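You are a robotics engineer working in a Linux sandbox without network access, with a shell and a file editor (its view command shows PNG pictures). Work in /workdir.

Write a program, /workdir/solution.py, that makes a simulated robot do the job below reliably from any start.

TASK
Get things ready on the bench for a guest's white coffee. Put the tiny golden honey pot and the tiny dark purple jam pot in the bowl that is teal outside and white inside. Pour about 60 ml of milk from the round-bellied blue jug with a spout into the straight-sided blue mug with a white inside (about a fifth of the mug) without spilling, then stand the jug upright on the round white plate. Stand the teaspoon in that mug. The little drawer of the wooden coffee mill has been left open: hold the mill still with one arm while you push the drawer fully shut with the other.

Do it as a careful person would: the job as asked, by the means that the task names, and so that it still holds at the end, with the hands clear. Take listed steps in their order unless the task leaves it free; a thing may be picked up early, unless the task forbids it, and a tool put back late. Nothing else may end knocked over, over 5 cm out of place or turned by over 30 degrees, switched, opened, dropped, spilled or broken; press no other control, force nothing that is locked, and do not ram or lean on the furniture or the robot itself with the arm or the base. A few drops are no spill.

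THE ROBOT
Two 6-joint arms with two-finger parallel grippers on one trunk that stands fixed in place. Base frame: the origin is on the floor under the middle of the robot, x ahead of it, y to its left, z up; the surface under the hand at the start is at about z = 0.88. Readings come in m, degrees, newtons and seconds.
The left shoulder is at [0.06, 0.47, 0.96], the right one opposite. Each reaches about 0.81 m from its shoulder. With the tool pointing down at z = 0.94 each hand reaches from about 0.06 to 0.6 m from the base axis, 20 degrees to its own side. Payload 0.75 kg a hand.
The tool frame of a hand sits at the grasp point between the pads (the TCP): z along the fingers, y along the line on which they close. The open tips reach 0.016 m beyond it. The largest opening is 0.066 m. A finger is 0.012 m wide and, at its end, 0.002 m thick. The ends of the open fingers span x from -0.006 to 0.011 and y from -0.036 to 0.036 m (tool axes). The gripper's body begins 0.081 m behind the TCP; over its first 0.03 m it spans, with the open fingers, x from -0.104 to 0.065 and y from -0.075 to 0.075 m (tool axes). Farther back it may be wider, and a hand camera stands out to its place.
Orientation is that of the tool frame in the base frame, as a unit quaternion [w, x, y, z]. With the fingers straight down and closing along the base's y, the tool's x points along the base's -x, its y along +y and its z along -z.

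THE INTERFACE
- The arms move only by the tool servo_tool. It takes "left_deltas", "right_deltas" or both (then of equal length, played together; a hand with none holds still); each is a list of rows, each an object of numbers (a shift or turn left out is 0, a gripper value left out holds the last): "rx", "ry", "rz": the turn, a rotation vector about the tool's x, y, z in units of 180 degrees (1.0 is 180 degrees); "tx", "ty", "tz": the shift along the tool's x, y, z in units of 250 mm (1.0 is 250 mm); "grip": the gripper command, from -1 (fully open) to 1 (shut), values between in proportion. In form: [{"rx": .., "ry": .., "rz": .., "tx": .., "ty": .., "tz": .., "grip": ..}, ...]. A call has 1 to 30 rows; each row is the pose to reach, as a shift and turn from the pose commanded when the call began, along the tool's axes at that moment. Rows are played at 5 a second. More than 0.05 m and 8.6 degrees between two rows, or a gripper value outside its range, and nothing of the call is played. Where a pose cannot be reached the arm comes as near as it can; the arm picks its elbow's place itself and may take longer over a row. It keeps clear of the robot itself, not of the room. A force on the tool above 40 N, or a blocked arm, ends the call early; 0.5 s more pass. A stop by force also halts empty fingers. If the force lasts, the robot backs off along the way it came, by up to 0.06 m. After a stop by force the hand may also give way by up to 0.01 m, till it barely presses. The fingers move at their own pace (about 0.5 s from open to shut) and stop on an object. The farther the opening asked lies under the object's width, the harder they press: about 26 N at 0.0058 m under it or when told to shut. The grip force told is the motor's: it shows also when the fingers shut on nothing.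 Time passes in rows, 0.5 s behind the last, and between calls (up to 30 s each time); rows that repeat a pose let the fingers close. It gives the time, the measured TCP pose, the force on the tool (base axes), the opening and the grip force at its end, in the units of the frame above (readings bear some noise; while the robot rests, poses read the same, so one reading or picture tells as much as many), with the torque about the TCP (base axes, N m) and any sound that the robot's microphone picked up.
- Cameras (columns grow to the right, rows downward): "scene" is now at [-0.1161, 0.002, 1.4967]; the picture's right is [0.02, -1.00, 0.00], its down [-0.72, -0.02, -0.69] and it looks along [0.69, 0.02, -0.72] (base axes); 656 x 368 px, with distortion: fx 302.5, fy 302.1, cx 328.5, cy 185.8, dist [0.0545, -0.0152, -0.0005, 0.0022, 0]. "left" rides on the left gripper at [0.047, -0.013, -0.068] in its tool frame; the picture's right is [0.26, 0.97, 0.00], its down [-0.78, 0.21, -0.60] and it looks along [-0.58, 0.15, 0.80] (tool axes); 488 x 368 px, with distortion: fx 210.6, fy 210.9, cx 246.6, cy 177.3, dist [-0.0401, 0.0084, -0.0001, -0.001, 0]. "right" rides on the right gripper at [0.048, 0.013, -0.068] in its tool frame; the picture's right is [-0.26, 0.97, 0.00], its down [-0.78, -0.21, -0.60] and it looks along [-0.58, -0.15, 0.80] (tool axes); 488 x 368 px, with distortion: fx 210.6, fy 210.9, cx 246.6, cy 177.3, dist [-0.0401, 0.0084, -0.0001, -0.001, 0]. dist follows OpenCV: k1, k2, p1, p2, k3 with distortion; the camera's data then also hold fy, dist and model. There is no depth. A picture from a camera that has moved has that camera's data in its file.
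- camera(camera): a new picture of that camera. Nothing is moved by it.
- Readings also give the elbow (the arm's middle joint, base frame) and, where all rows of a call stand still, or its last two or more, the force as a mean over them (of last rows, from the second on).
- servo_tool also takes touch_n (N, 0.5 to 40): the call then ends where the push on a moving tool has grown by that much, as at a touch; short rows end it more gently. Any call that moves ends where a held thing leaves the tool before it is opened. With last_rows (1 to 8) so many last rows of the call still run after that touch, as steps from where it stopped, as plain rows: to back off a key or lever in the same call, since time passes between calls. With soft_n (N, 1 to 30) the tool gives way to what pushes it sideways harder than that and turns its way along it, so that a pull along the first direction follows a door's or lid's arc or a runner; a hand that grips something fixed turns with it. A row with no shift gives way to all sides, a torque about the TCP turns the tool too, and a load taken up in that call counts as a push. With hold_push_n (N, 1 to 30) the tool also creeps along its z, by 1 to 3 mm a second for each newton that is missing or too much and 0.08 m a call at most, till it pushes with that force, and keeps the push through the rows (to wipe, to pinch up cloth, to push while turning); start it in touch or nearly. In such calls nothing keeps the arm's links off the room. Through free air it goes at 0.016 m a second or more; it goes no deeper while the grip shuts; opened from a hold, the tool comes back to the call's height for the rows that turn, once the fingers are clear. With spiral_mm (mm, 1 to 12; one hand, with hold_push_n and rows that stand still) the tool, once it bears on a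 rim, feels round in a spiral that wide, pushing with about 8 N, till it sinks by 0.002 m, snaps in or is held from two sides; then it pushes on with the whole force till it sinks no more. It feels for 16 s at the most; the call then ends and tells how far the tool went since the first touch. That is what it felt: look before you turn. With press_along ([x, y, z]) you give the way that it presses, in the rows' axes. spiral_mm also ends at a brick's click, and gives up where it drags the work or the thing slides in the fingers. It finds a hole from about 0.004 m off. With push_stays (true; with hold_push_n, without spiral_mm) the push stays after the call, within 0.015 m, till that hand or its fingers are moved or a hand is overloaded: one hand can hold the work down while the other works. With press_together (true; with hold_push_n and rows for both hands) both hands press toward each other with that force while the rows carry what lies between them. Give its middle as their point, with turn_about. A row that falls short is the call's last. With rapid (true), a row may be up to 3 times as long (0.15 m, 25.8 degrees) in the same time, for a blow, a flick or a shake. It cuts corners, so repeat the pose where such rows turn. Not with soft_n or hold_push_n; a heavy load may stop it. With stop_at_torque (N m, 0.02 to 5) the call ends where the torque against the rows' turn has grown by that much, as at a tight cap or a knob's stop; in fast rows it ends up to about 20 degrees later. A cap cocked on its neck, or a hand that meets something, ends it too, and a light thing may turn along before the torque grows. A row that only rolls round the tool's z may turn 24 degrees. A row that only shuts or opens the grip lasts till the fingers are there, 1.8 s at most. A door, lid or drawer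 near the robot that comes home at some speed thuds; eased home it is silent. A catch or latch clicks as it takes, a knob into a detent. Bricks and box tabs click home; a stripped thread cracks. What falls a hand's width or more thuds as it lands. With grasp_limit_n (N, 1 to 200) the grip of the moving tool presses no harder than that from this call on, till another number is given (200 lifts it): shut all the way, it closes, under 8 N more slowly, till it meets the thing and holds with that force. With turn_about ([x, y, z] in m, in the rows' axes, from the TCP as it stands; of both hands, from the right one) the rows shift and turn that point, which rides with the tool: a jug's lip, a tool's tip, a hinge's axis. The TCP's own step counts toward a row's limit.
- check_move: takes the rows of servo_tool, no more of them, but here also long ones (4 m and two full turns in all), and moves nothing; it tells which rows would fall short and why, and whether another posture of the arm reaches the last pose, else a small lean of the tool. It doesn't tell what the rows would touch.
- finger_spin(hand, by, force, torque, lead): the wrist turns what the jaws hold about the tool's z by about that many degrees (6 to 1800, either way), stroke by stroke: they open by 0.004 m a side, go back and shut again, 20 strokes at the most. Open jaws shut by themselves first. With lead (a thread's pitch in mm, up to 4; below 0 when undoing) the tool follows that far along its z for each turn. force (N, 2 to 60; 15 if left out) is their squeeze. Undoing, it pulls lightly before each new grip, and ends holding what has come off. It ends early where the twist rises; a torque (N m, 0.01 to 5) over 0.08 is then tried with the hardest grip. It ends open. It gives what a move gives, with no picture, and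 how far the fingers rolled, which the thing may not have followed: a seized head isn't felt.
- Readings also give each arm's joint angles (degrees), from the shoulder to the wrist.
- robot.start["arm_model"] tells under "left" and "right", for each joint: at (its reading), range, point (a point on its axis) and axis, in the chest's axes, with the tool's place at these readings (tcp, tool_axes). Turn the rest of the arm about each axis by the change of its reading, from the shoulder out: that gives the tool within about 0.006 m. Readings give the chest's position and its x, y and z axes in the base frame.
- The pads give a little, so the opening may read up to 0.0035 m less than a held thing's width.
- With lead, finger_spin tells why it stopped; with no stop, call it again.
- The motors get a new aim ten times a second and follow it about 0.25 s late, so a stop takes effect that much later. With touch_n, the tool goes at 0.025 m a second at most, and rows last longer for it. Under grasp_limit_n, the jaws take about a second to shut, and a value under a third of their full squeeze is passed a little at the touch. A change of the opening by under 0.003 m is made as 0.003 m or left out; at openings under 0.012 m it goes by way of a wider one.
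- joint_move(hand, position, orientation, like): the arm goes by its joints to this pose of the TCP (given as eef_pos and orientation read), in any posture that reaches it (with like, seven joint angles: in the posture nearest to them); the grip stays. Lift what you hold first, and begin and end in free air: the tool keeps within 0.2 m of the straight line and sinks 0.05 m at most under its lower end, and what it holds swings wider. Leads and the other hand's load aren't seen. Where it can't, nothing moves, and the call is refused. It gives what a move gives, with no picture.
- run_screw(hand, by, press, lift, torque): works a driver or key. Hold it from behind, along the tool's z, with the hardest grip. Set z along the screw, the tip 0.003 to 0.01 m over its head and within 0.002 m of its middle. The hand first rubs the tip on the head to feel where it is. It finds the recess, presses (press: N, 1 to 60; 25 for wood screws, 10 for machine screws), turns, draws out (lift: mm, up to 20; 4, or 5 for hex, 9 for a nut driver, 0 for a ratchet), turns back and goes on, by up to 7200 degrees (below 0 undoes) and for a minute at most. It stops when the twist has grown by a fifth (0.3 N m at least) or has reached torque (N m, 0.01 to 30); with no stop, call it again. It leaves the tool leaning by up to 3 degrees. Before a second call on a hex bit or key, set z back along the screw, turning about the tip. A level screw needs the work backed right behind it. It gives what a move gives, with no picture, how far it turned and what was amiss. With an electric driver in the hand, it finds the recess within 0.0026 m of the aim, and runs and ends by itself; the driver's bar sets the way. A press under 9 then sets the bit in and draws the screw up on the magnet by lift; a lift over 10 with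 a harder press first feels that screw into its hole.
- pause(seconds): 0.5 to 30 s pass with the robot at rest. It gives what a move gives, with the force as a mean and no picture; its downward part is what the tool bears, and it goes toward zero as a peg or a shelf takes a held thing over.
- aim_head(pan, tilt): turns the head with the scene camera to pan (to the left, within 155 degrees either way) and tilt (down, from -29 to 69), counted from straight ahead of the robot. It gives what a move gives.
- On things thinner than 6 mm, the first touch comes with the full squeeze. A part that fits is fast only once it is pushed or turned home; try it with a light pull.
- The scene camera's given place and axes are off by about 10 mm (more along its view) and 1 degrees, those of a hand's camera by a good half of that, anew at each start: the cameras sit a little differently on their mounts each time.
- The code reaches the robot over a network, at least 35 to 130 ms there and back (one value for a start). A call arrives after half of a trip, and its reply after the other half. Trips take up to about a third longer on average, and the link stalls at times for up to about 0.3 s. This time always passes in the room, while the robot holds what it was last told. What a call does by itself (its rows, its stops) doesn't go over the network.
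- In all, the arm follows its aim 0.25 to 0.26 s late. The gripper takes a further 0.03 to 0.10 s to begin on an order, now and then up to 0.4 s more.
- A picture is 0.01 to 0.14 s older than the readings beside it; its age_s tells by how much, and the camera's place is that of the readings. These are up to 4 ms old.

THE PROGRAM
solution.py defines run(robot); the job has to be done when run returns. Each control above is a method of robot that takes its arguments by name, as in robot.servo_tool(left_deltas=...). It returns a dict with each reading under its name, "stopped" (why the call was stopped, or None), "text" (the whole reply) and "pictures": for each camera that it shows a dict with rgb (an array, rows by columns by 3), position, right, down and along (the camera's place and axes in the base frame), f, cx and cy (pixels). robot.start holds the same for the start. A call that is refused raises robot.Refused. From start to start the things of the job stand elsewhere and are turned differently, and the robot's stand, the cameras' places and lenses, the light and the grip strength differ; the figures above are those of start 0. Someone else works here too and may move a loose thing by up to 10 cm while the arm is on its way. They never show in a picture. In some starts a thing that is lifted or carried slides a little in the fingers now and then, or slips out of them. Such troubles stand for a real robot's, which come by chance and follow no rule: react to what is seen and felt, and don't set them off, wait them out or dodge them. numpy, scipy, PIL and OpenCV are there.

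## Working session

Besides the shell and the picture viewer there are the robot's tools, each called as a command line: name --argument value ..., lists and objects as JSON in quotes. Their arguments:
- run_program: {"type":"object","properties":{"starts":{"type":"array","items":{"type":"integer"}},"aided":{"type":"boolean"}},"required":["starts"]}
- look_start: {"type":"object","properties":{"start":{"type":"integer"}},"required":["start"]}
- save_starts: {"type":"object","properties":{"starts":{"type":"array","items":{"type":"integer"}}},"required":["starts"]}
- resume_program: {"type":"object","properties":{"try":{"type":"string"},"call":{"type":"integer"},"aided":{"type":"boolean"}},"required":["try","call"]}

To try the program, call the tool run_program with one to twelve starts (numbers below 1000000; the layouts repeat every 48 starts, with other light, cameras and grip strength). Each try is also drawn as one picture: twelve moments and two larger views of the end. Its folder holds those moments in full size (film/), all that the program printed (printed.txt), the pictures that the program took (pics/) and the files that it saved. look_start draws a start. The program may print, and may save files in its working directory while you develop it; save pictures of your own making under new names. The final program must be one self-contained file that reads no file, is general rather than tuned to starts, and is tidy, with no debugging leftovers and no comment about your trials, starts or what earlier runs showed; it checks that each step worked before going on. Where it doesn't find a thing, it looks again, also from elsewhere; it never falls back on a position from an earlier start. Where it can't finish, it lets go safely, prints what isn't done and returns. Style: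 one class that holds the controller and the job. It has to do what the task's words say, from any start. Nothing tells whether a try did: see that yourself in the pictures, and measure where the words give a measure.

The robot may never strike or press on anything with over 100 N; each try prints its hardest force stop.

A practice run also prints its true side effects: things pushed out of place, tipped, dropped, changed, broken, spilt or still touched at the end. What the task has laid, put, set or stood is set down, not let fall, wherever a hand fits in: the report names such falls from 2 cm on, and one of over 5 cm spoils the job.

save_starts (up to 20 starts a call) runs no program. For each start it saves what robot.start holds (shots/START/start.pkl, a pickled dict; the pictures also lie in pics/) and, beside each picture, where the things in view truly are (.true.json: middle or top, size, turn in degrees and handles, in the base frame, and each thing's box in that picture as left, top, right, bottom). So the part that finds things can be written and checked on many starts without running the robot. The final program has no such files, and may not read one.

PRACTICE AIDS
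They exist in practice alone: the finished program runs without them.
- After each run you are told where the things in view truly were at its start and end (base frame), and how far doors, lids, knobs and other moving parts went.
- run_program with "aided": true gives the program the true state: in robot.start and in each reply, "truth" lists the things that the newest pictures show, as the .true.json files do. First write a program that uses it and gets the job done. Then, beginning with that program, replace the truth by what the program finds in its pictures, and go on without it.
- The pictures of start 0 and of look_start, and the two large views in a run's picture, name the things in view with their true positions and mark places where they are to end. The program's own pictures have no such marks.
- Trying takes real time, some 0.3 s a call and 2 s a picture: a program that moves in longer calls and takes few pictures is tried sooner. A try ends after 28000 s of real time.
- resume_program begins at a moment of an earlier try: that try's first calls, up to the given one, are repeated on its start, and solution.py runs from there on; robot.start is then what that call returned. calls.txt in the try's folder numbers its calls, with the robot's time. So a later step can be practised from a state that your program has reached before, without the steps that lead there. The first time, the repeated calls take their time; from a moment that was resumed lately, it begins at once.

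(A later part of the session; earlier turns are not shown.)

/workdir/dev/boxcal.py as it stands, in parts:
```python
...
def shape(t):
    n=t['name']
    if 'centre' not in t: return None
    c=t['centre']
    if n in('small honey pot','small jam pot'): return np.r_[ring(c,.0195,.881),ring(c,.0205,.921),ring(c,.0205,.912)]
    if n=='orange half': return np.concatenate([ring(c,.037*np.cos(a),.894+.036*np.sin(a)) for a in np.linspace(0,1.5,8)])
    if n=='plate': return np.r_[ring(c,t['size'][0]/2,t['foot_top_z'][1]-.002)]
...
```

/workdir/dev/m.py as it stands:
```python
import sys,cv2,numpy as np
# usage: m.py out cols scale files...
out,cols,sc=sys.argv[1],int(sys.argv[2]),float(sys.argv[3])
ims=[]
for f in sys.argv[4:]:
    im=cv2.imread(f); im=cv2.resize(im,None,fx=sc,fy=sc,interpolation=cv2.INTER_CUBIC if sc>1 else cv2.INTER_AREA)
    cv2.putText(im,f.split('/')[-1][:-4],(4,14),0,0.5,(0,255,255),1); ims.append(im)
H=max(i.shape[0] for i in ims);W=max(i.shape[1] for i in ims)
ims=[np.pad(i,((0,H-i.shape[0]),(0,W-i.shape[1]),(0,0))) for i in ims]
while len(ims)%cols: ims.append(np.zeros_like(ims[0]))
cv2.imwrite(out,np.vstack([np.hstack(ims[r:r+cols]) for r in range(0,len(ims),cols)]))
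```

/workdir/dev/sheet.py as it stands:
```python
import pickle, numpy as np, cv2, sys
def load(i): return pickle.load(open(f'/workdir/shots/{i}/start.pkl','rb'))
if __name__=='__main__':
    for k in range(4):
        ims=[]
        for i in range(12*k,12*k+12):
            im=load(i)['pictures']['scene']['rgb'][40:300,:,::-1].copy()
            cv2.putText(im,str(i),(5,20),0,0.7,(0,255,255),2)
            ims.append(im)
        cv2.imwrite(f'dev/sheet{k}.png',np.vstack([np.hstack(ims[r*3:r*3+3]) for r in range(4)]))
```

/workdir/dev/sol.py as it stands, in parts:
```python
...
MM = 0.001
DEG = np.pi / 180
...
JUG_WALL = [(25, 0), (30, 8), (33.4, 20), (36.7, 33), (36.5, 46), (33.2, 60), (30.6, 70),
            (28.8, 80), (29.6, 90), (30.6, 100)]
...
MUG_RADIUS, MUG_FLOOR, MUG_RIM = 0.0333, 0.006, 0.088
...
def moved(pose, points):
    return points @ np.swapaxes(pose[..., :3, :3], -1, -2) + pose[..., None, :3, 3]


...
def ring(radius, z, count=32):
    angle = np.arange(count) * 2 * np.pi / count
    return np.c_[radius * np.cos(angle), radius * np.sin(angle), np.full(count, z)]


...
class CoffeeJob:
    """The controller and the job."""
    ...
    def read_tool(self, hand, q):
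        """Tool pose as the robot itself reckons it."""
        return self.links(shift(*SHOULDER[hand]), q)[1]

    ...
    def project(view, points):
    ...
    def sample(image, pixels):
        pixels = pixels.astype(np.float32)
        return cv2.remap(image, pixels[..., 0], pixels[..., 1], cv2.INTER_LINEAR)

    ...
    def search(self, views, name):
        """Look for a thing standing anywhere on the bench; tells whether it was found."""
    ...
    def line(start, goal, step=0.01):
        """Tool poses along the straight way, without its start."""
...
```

View /workdir/dev/v.png

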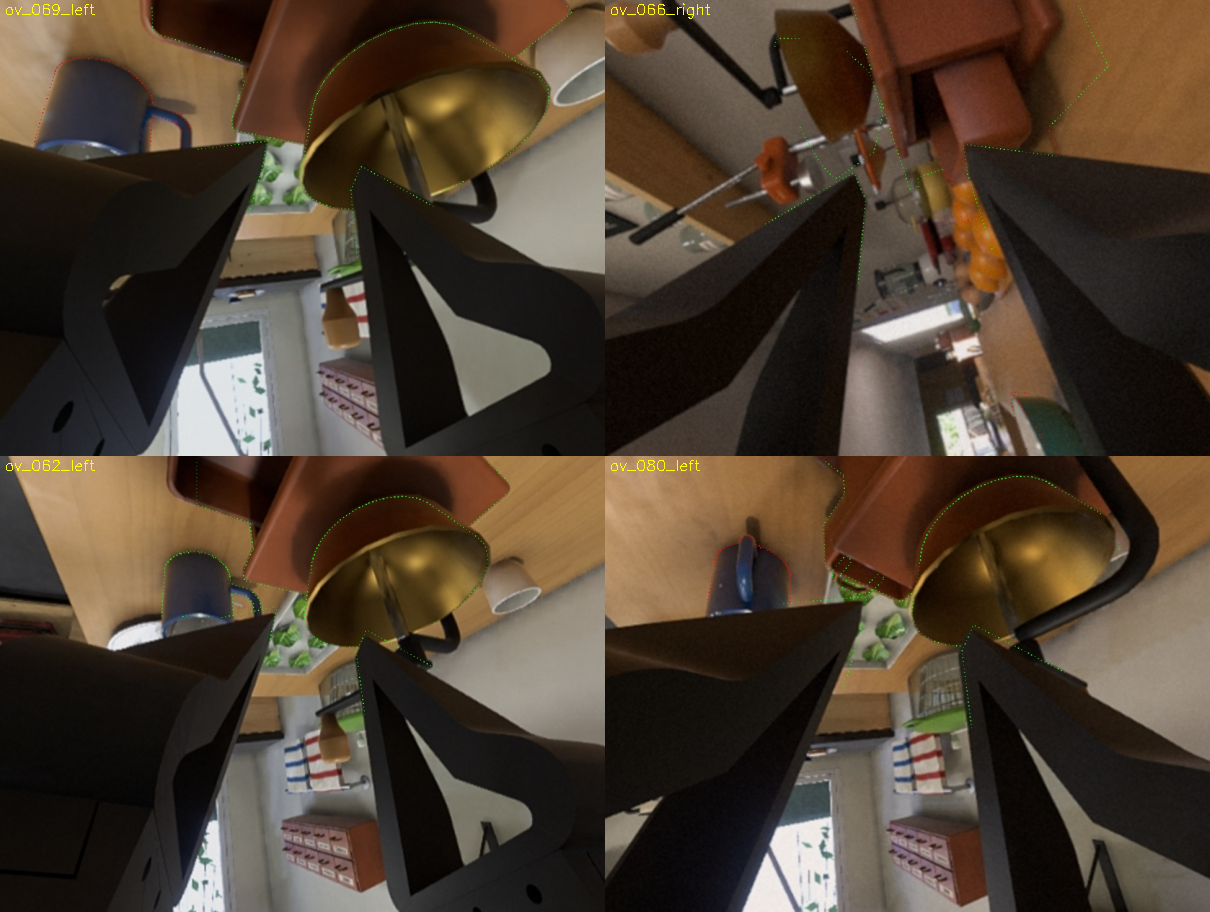

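```bash
cd /workdir/dev; cat > rec.py <<'E'
# rec.py run_start [first last] : crops round the mug of the recorded milk views
import sys,pickle; from sol import *
from sheet import load
J=CoffeeJob(Record(start=load(0)))
def views(run):
    for tag,lens,pose,poses,mask in pickle.load(open(f'../runs/{run}/rec.pkl','rb')):
        rgb=lens['rgb']; yield tag,Record(camera='left',lens=lens,pose=pose,back=np.linalg.inv(pose),size=rgb.shape[:2],shade=np.sqrt(cv2.GaussianBlur(rgb.astype(np.float32),(0,0),0.6)+2)/4,mask=mask),poses
def crop(v,poses,S=200,k=1.25,mark=None):
    p=J.project(v,moved(poses['mug'],ring(.039,.088))); c=p.mean(0); r=np.ptp(p,axis=0).max()/2*k; s=S/2/r
    im=cv2.warpAffine(v.lens['rgb'][:,:,::-1],np.c_[np.eye(2)*s,S/2-c*s],(S,S),flags=cv2.INTER_CUBIC)
    if mark is not None:
        for q in J.project(v,moved(poses['mug'],ring(MUG_RADIUS,mark,24))): cv2.circle(im,tuple(np.int32((q-c)*s+S/2+.5).tolist()),0,(0,0,255),1)
    return im
def sheet(ims,cols,out='v.png'):
    ims=ims+[0*ims[0]]*(-len(ims)%cols); cv2.imwrite(out,np.vstack([np.hstack(ims[i:i+cols]) for i in range(0,len(ims),cols)]))
if __name__=='__main__':
    ims=[]
    for a in sys.argv[1:]:
        run,sel=a.split(':'); V=[x for x in views(run) if x[0]=='milk']
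        for i in eval(sel):
            im=crop(*V[i][1:]); cv2.putText(im,f'{run[9:]}:{i}',(2,12),0,.45,(0,255,255)); ims.append(im)
    sheet(ims,7)
E
python3 rec.py 013_start0:0,3,4,5,7,8,9 013_start37:0,2,3,4,5,6,7 013_start29:0,3,4,5,6,7,8 013_start23:4,5,6,7,9,10,11 013_start23:12,24,27,28,29,30,31
```

```text
(no output)
```

View /workdir/dev/v.png

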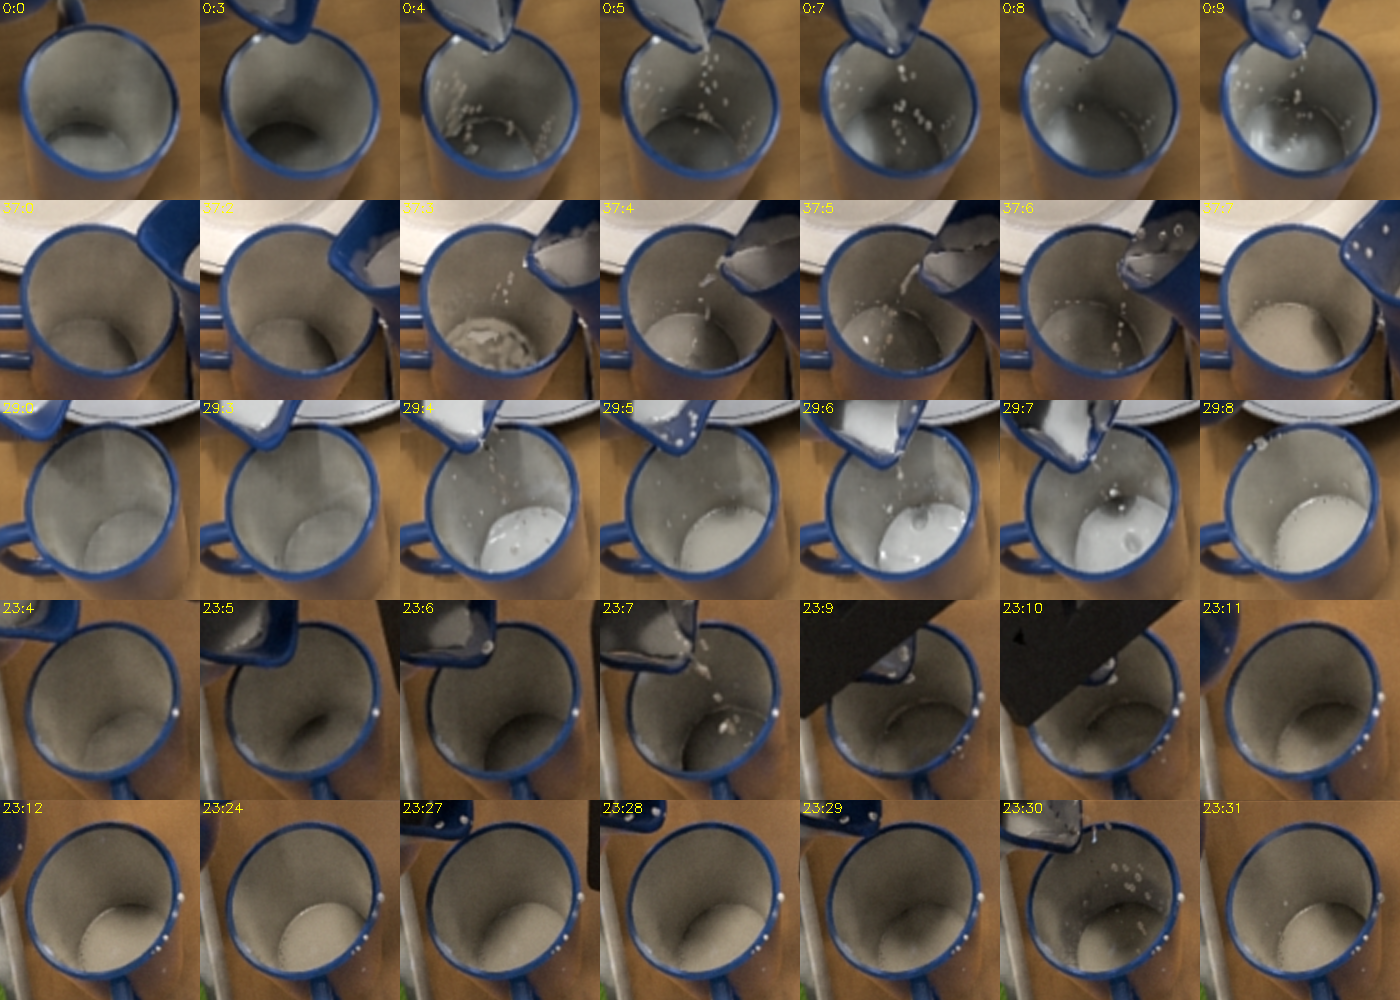

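```bash
cd /workdir/runs/013_start23; grep -E "^  \[(3[2-9]|4[0-6])\]" log.txt | cut -c1-90; python3 ../../dev/m.py ../../dev/v.png 3 0.47 ov_033* ov_034* ov_035* ov_039* ov_041* ov_044* ov_046* ov_047* ov_066*
```

```text
  [32] t=91.0 cpu=9 right jug:0.94 
  [33] t=92.2 cpu=10 right jug:0.97 
  [34] t=101.8 cpu=11 right spoon:0.67 
  [35] t=106.5 cpu=11 left drawer:0.49 jug:0.76 mill:0.64 mug:0.72 spoon:0.79 
  [36] t=110.6 cpu=11 left drawer:0.52 jug:0.74 mill:0.58 mug:0.69 spoon:0.84 
  [37] t=114.4 cpu=11 left drawer:0.46 jug:0.64 mill:0.56 mug:0.74 spoon:0.83 
  [38] t=118.5 cpu=11 left drawer:0.44 jug:0.63 mill:0.58 mug:0.74 spoon:0.82 
  [39] t=122.5 cpu=12 left drawer:0.49 jug:0.67 mill:0.59 mug:0.70 spoon:0.83 
  [40] t=126.6 cpu=12 left drawer:0.51 jug:0.68 mill:0.59 mug:0.62 
  [41] t=130.6 cpu=12 left drawer:0.57 jug:0.41 mill:0.62 mug:0.65 
  [42] t=134.6 cpu=12 left drawer:0.54 mill:0.55 mug:0.68 
  [43] t=138.4 cpu=12 left drawer:0.52 mill:0.58 mug:0.66 
  [44] t=142.3 cpu=12 left drawer:0.57 mill:0.59 mug:0.68 
  [45] t=145.9 cpu=12 left drawer:0.57 mill:0.61 mug:0.62 
  [46] t=150.9 cpu=13 left drawer:0.52 jug:0.77 mill:0.55 mug:0.75 spoon:0.86 
```

View /workdir/dev/v.png

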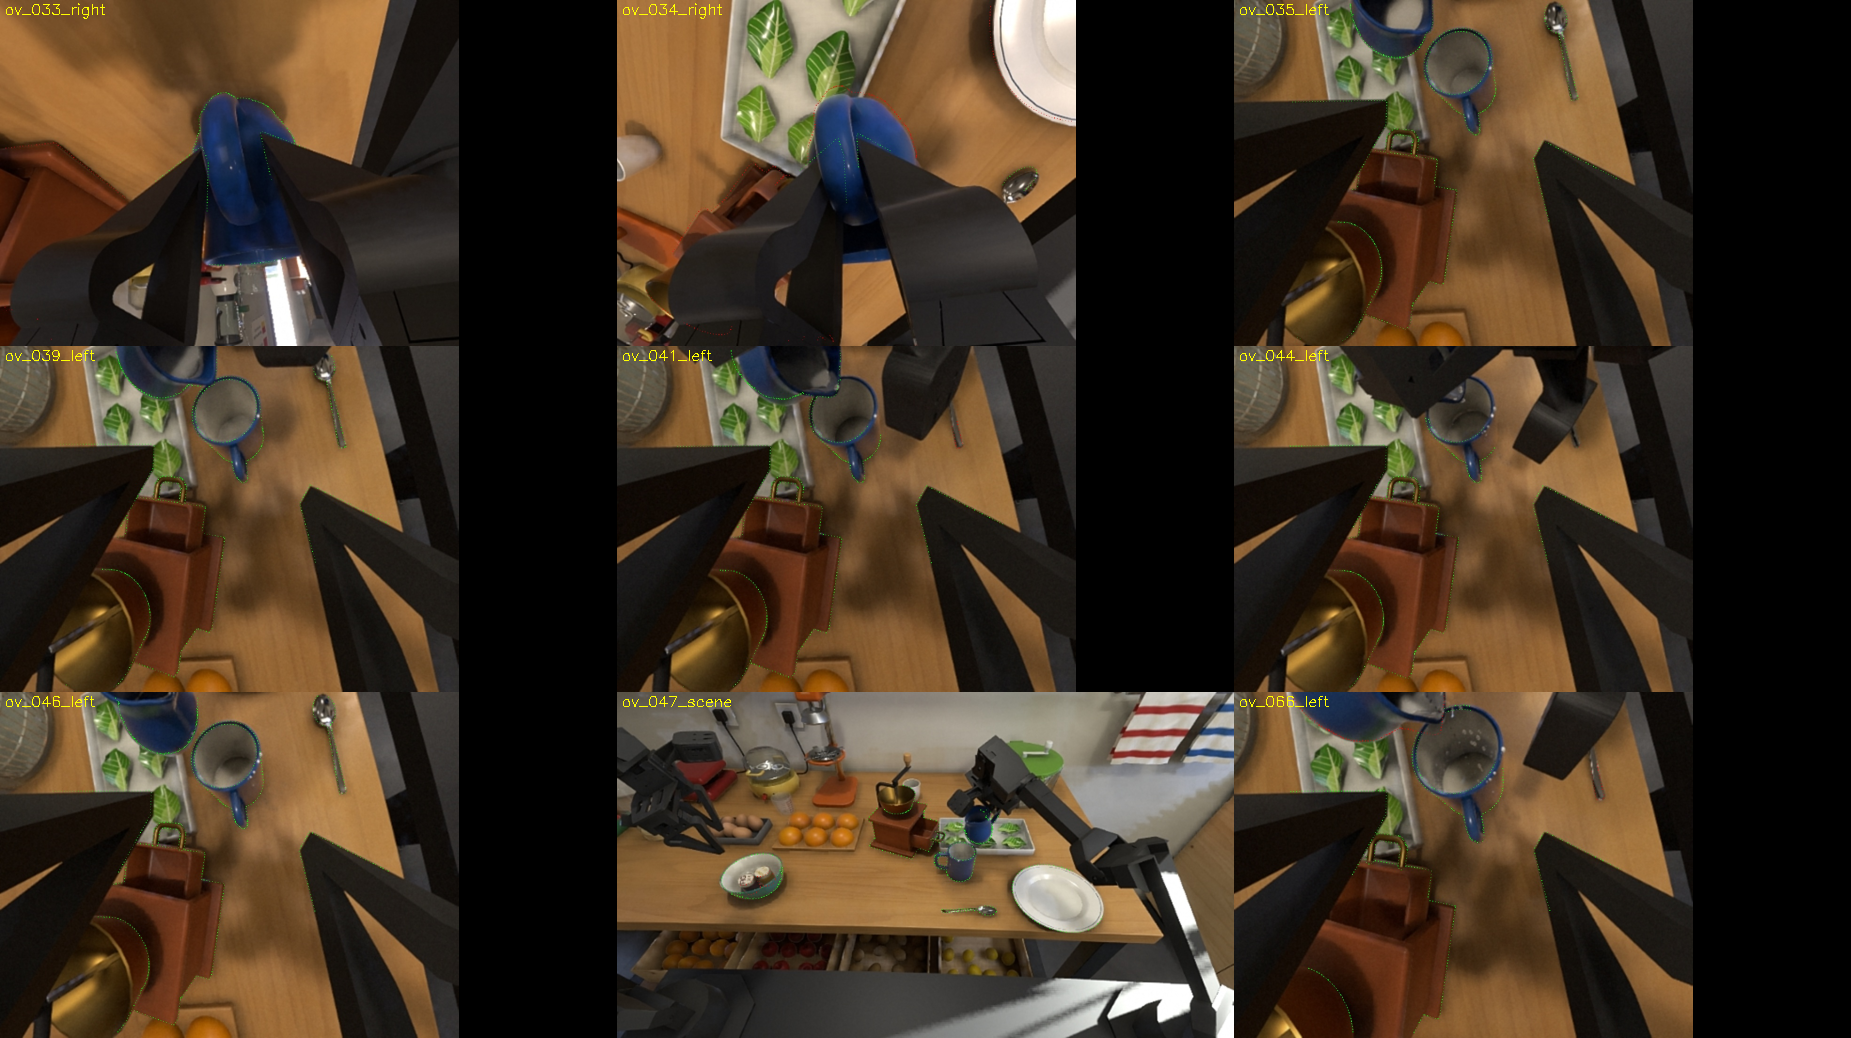

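```bash
cd /workdir/dev; cat > t_x.py <<'E'
import re,sys; from rec import *
for run in sys.argv[1:]:
    L=open(f'../runs/{run}/log.txt').read().splitlines(); q=None; own=None; out=[]
    for l in L:
        m=re.search(r'#\d+ \w+ r .* w=(\S+) .* q=(\[.*?\])',l)
        if m: q=np.array(eval(m[2]))*DEG; w=float(m[1])
        if 'gripped jug' in l and w<.02: own=J.read_tool('right',q)[:3,:3].T@(0,0,1)
        if 'MILK' in l: out.append(f"{np.arccos((J.read_tool('right',q)[:3,:3]@own)[2])/DEG:.0f}/{float(l.split()[-1]):.0f}/{w*1e3:.1f}")
    print(run,*out)
# volume left in the jug at a tilt
z=np.arange(5,100,.5); r=np.interp(z,*np.array(JUG_WALL).T[::-1])-3
X,Y=np.meshgrid(np.arange(-40,40,.5),np.arange(-40,40,.5)); 
print([(t,round(sum((((X*X+Y*Y)<rr*rr)&((X+37)*np.sin(t*DEG)+(zz-100)*np.cos(t*DEG)<0)).sum() for zz,rr in zip(z,r))*.125/1e3)) for t in range(35,95,5)])
E
python3 t_x.py 013_start0 013_start37 013_start29 013_start23
```

```text
013_start0 36/36/6.2 42/45/6.2 46/49/6.2 52/54/6.2 56/59/6.2 62/63/6.2 66/69/6.2 69/71/6.2 69/72/6.2 75/77/6.2 34/36/6.2
013_start37 35/36/5.9 44/44/5.9 48/49/5.9 53/54/5.9 58/59/5.9 64/64/5.9 66/66/5.9 36/36/5.9
013_start29 36/36/6.9 44/48/6.9 45/49/6.9 51/54/6.9 56/60/6.9 60/63/6.6 65/66/6.6 73/73/6.6 37/36/6.6
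013_start23 37/37/9.5 44/44/9.5 48/48/9.5 54/53/9.2 60/57/9.0 67/60/9.0 76/68/9.0 83/74/9.0 87/79/8.7 93/84/8.7 95/86/8.7 46/34/8.7 48/36/8.7 56/45/8.7 57/47/8.7 57/47/8.7 58/51/8.7 57/53/8.7 55/50/8.7 57/52/8.7 60/54/8.7 61/55/8.7 63/56/8.7 67/58/8.7 69/58/8.7 72/60/8.7 76/62/8.7 81/64/8.7 84/63/8.7 89/67/8.7 96/73/8.7 60/36/8.7
[(35, 204), (40, 189), (45, 171), (50, 149), (55, 123), (60, 95), (65, 68), (70, 45), (75, 24), (80, 9), (85, 1), (90, 0)]
```

```bash
cd /workdir/dev; cat > t_level2.py <<'E'
from rec import *
H=np.arange(1,45,0.25)*MM
def unwrap(v,poses,span=75):
    mug=poses['mug']; eye = moved(np.linalg.inv(mug), v.pose[None, :3, 3])[0]
    around = np.arctan2(-eye[1], -eye[0]) + np.linspace(-span, span, 61) * DEG
    wall = np.stack(np.broadcast_arrays(MUG_RADIUS * np.cos(around), MUG_RADIUS * np.sin(around), H[:, None]), -1)
    mouth = wall + (eye - wall) * (MUG_RIM - wall[..., 2:]) / (eye[2] - wall[..., 2:])
    px = J.project(v, moved(mug, wall.reshape(-1, 3))).reshape(wall.shape[:2] + (2,))
    clear = (np.hypot(mouth[..., 0], mouth[..., 1]) < MUG_RADIUS - 0.001)&(J.sample(np.float32(v.mask),px)<.1)
    return 2*np.log(J.sample(v.shade,px).mean(-1)),clear
if __name__=='__main__':
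    ims=[]
    for a in sys.argv[1:]:
        run,sel=a.split(':'); V=[x for x in views(run) if x[0]=='milk']
        for i in eval(sel):
            L,c=unwrap(*V[i][1:]); hp=L-cv2.GaussianBlur(L,(0,0),sigmaX=.1,sigmaY=8)
            im=np.uint8(np.clip(128+hp*1500,0,255)*np.where(c,1,.3))[::-1]; im=cv2.cvtColor(cv2.resize(im,(122,176)),cv2.COLOR_GRAY2BGR)
            for h in (6,10,20,30,40): cv2.line(im,(0,175-(h-1)*4),(4,175-(h-1)*4),(0,0,255))
            cv2.putText(im,f'{run[9:]}:{i}',(2,12),0,.4,(0,255,255)); ims.append(im)
    sheet(ims,11)
E
python3 t_level2.py "013_start0:range(11)" "013_start37:[0,1,2,3,4,5,6,7]" "013_start29:range(9)" "013_start23:[3,4,5,6,7,8,9,10,11,12,24,27,28,29,30,31]"
```

```text
(no output)
```

View /workdir/dev/v.png

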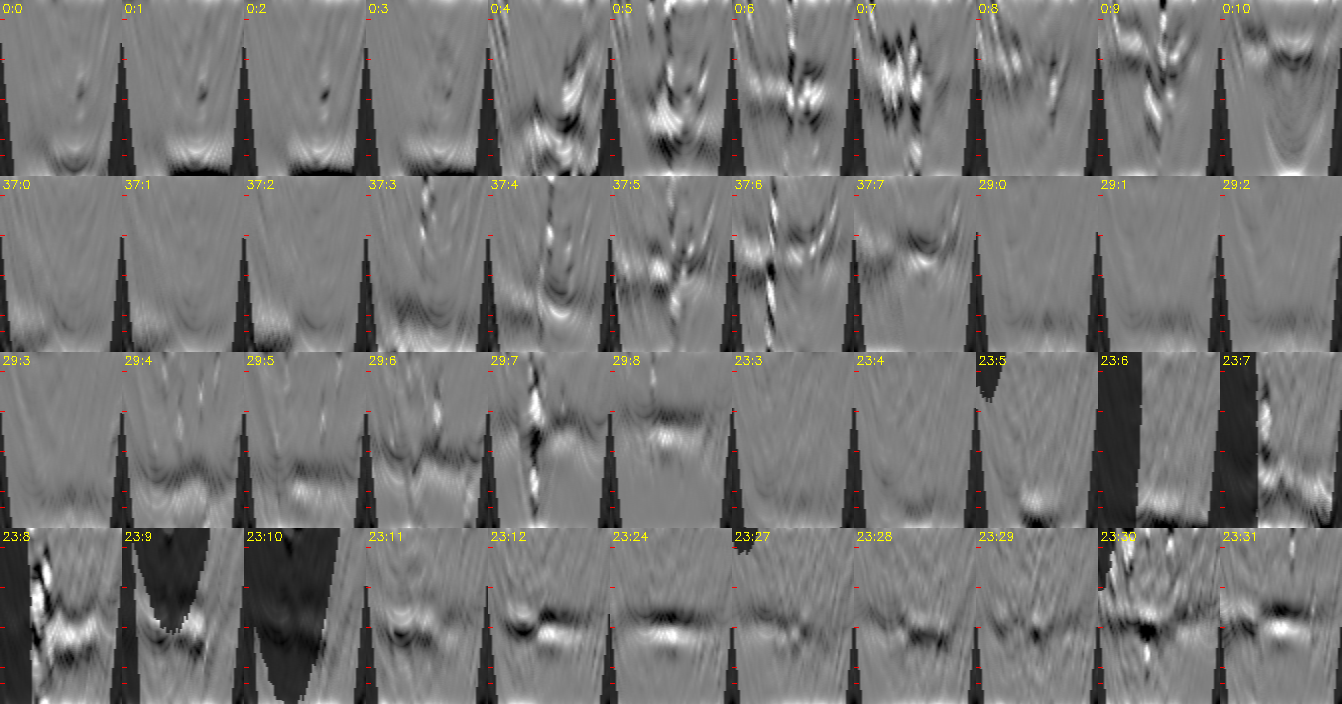

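```bash
cd /workdir/runs/013_start29; grep -n -A14 "gripped jug 0.0597" log.txt | cut -c1-190; grep -A9 "gripped jug 0.0597" ../013_start0/log.txt | cut -c1-190 | head -8; ls film | head -20; python3 ../../dev/m.py ../../dev/v.png 2 0.65 $(ls ov_02[4-7]*)
```

```text
105: t=74.4 gripped jug 0.0597 32.2
106-      #67 servo l n=3 t=75.6 p=[0.4482, 0.0242, 0.9915] w=0.0597 g=32.2 F=[-17.2, 28.8, -11.8] q=[60, 48, 34, -34, 91, -103]  left joints allow a turn about the tool's z of: [70.0, -270.
107-  [29] t=75.6 cpu=9 left jug:0.98 mug:0.84 spoon:0.95 
108- t=75.6 TROUBLE the left arm has no free way
109-  [30] t=75.6 cpu=9 scene jug:0.60 mill:0.83 mug:0.92 plate:0.83 spoon:0.78 
110-      #70 servo l n=19 t=77.3 p=[0.4392, 0.0267, 0.9822] w=0.0597 g=30.8 F=[-14.9, 26.1, -10.5] q=[60, 46, 39, -34, 89, -102] stopped in row 3 (left hand): the force on the tool passed i
111-      #71 joint l n=0 t=78.2 p=[0.4385, 0.0289, 0.9788] w=0.0597 g=31.9 F=[16.6, -28.8, -2.1] q=[60, 47, 39, -34, 90, -102]  stops so far: 1, the hardest at 40 N
112- t=78.2 TROUBLE the left arm was stopped: stopped in row 3 (left hand): the force on the tool passed its limit at 40 N (the readings are from after the stop); the commanded pose is now t
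113-  [31] t=78.2 cpu=9 scene jug:0.76 mill:0.78 mug:0.87 plate:0.84 spoon:0.71 
114-      #73 servo l n=20 t=83.1 p=[0.3009, 0.3491, 1.0669] w=0.0597 g=32.1 F=[8.2, -10.4, -0.2] q=[47, -7, 104, -30, 104, -55]  left joints allow a turn about the tool's z of: [120.0, -230
115-    settle left [-1.  -0.1  0. ] [[-0.2, 0.4, 0.3, -0.2, -0.5, -0.3], [-0.0, 0.2, 0.8, -0.7, -0.4, -0.2]]
116- t=83.1 prospects [0.0011 0.0013 0.0035 0.0036 0.0058 0.0056]
117-      #74 servo l n=22 t=88.2 p=[0.2558, 0.2738, 1.0036] w=0.0597 g=31.8 F=[1.2, -2.6, 2.4] q=[38, 7, 99, 10, 107, 18]  left joints allow a turn about the tool's z of: [190.0, -150.0] st
118-      #75 servo l n=22 t=93.2 p=[0.4283, 0.0375, 1.0045] w=0.0597 g=32.2 F=[-21.5, 18.1, -9.1] q=[38, 41, 45, 34, 88, 98]  left joints allow a turn about the tool's z of: [270.0, -70.0] 
119-    settle left [ 1.7  1.3 -1. ] [[-0.2, 0.6, 0.3, 0.8, -0.5, -0.3], [-0.1, 0.2, 0.3, -0.7, -0.1, 0.3]]
 t=67.3 gripped jug 0.0597 25.7
      #65 servo l n=3 t=69.4 p=[0.2636, 0.0713, 1.0059] w=0.0 g=20.6 F=[-3.1, 6.5, -3.0] q=[66, 19, 74, -6, 89, -72] stopped in row 3 (left hand): the held thing left the tool; the commanded
      #66 joint l n=0 t=70.2 p=[0.2637, 0.0713, 1.0082] w=0.0 g=20.0 F=[3.7, -10.4, -1.7] q=[66, 19, 74, -6, 89, -72] 
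 t=70.2 TROUBLE the left arm was stopped: stopped in row 3 (left hand): the held thing left the tool; the commanded pose is now the measured one
      #67 servo l n=12 t=73.2 p=[0.265, 0.3641, 1.1697] w=0.0 g=20.3 F=[1.6, -1.3, -7.1] q=[19, -29, 98, 10, 99, -42]  left joints allow a turn about the tool's z of: [130.0, -210.0]
    settle left [-2.5  0.9  1. ] [[-0.3, 0.1, 0.2, 0.2, -0.0, 0.0], [0.0, -0.5, 0.3, 0.3, -0.4, -0.2]]
      #68 servo l n=1 t=74.8 p=[0.2651, 0.3646, 1.1699] w=0.0659 g=0.1 F=[-0.1, -1.7, 0.5] q=[18, -29, 98, 10, 99, -42]  left joints allow a turn about the tool's z of: [130.0, -210.0]
  [30] t=74.8 cpu=9 scene bowl:0.71 drawer:0.29 mill:0.81 mug:0.84 plate:1.00 spoon:0.89 
00_0s.png
01_24s.png
02_41s.png
03_54s.png
04_76s.png
05_100s.png
06_129s.png
07_162s.png
08_191s.png
09_221s.png
10_258s.png
11_291s.png
```

View /workdir/dev/v.png

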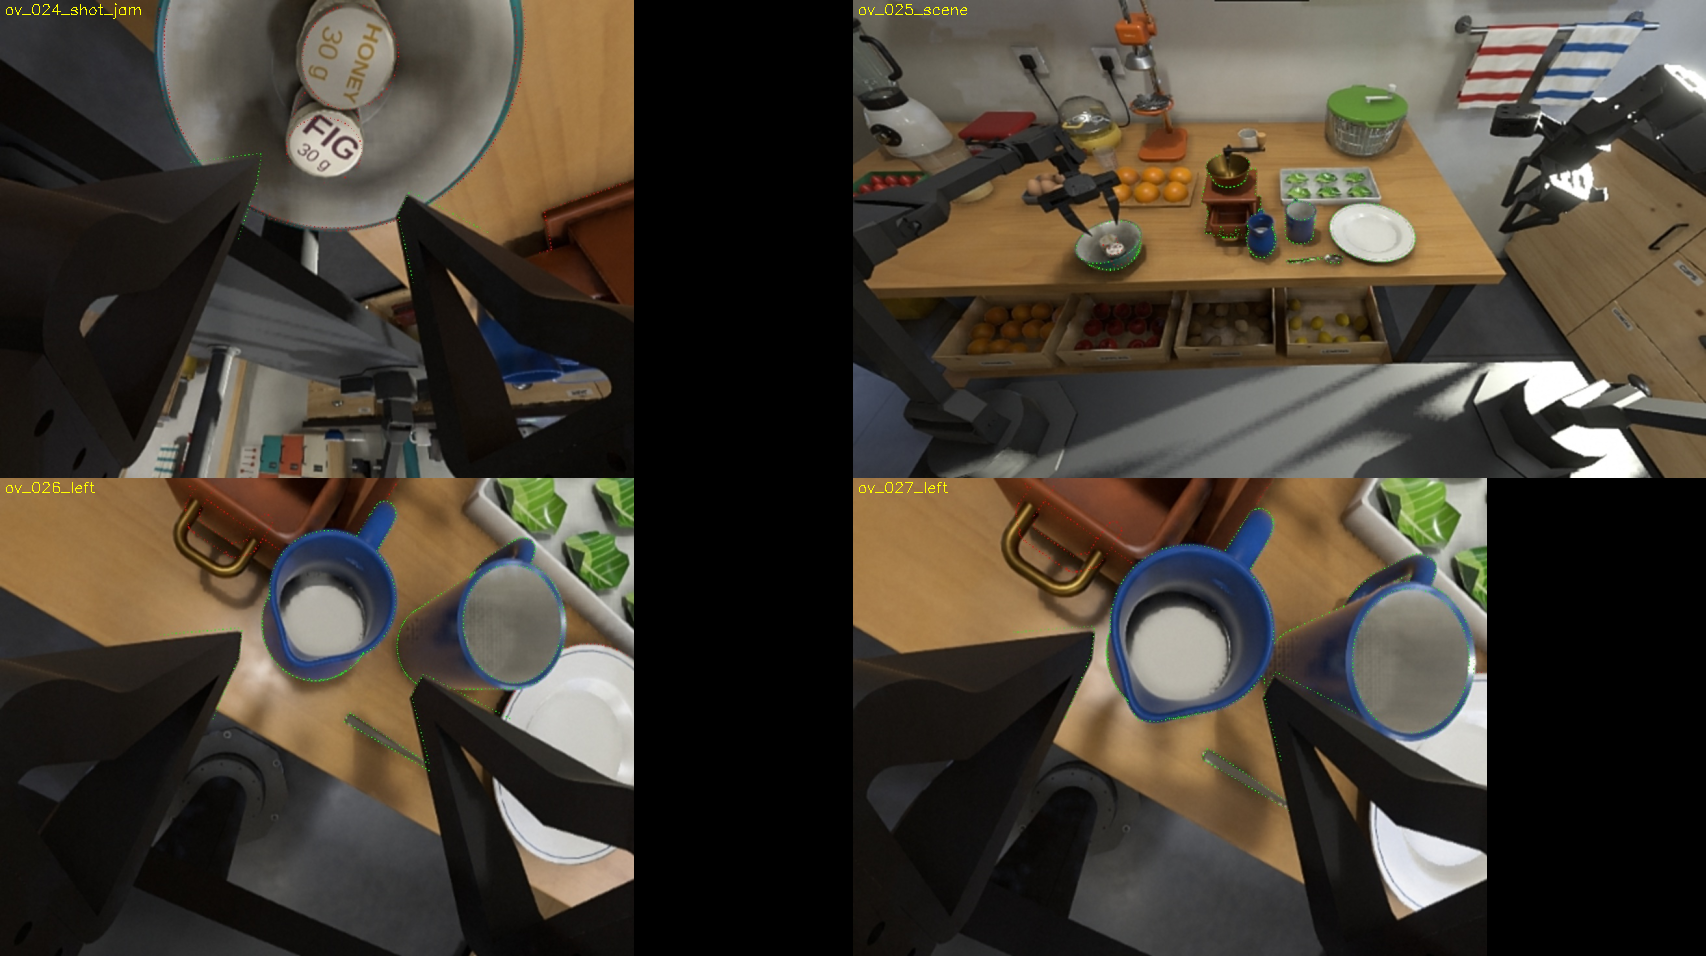

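```bash
cd /workdir; ls; ls dev dev/src; wc -l dev/src/*
```

```text
dev
pics
runs
shots
solution.py
start0
dev:
boxcal.py
boxcal2.py
build.py
col0.py
col1.pkl
col1.py
crops.py
dbg.py
ed.py
err.py
fake.py
fing.py
fit1.py
fit2.pkl
fit2.py
fric.py
j1.txt
j2.txt
kin.py
m.py
ov_001_left.jpg
ov_002_right.jpg
ov_003_scene.jpg
ov_004_left.jpg
ov_005_right.jpg
ov_006_scene.jpg
ov_007_left.jpg
ov_008_right.jpg
ov_009_scene.jpg
ov_010_left.jpg
ov_011_right.jpg
poses.pkl
rec.py
shapes0.py
sheet.py
sheet0.png
sheet1.png
sheet2.png
sheet3.png
sol.py
sp2.png
sp30.png
src
src_old_012
t_f.py
t_find.py
t_h.py
t_job.py
t_jug.py
t_level.py
t_level2.py
t_look.py
t_m.py
t_p.py
t_x.py
tf.txt
v.png
v1.png
vis.py
x_g.py
x_gather.py
x_handle.py
x_handle2.py
x_pour.py

dev/src:
a_head.py
b_state.py
c_vision.py
d_motion.py
e_handling.py
f_job.py
  211 dev/src/a_head.py
  125 dev/src/b_state.py
  446 dev/src/c_vision.py
  259 dev/src/d_motion.py
  168 dev/src/e_handling.py
  326 dev/src/f_job.py
 1535 total
```

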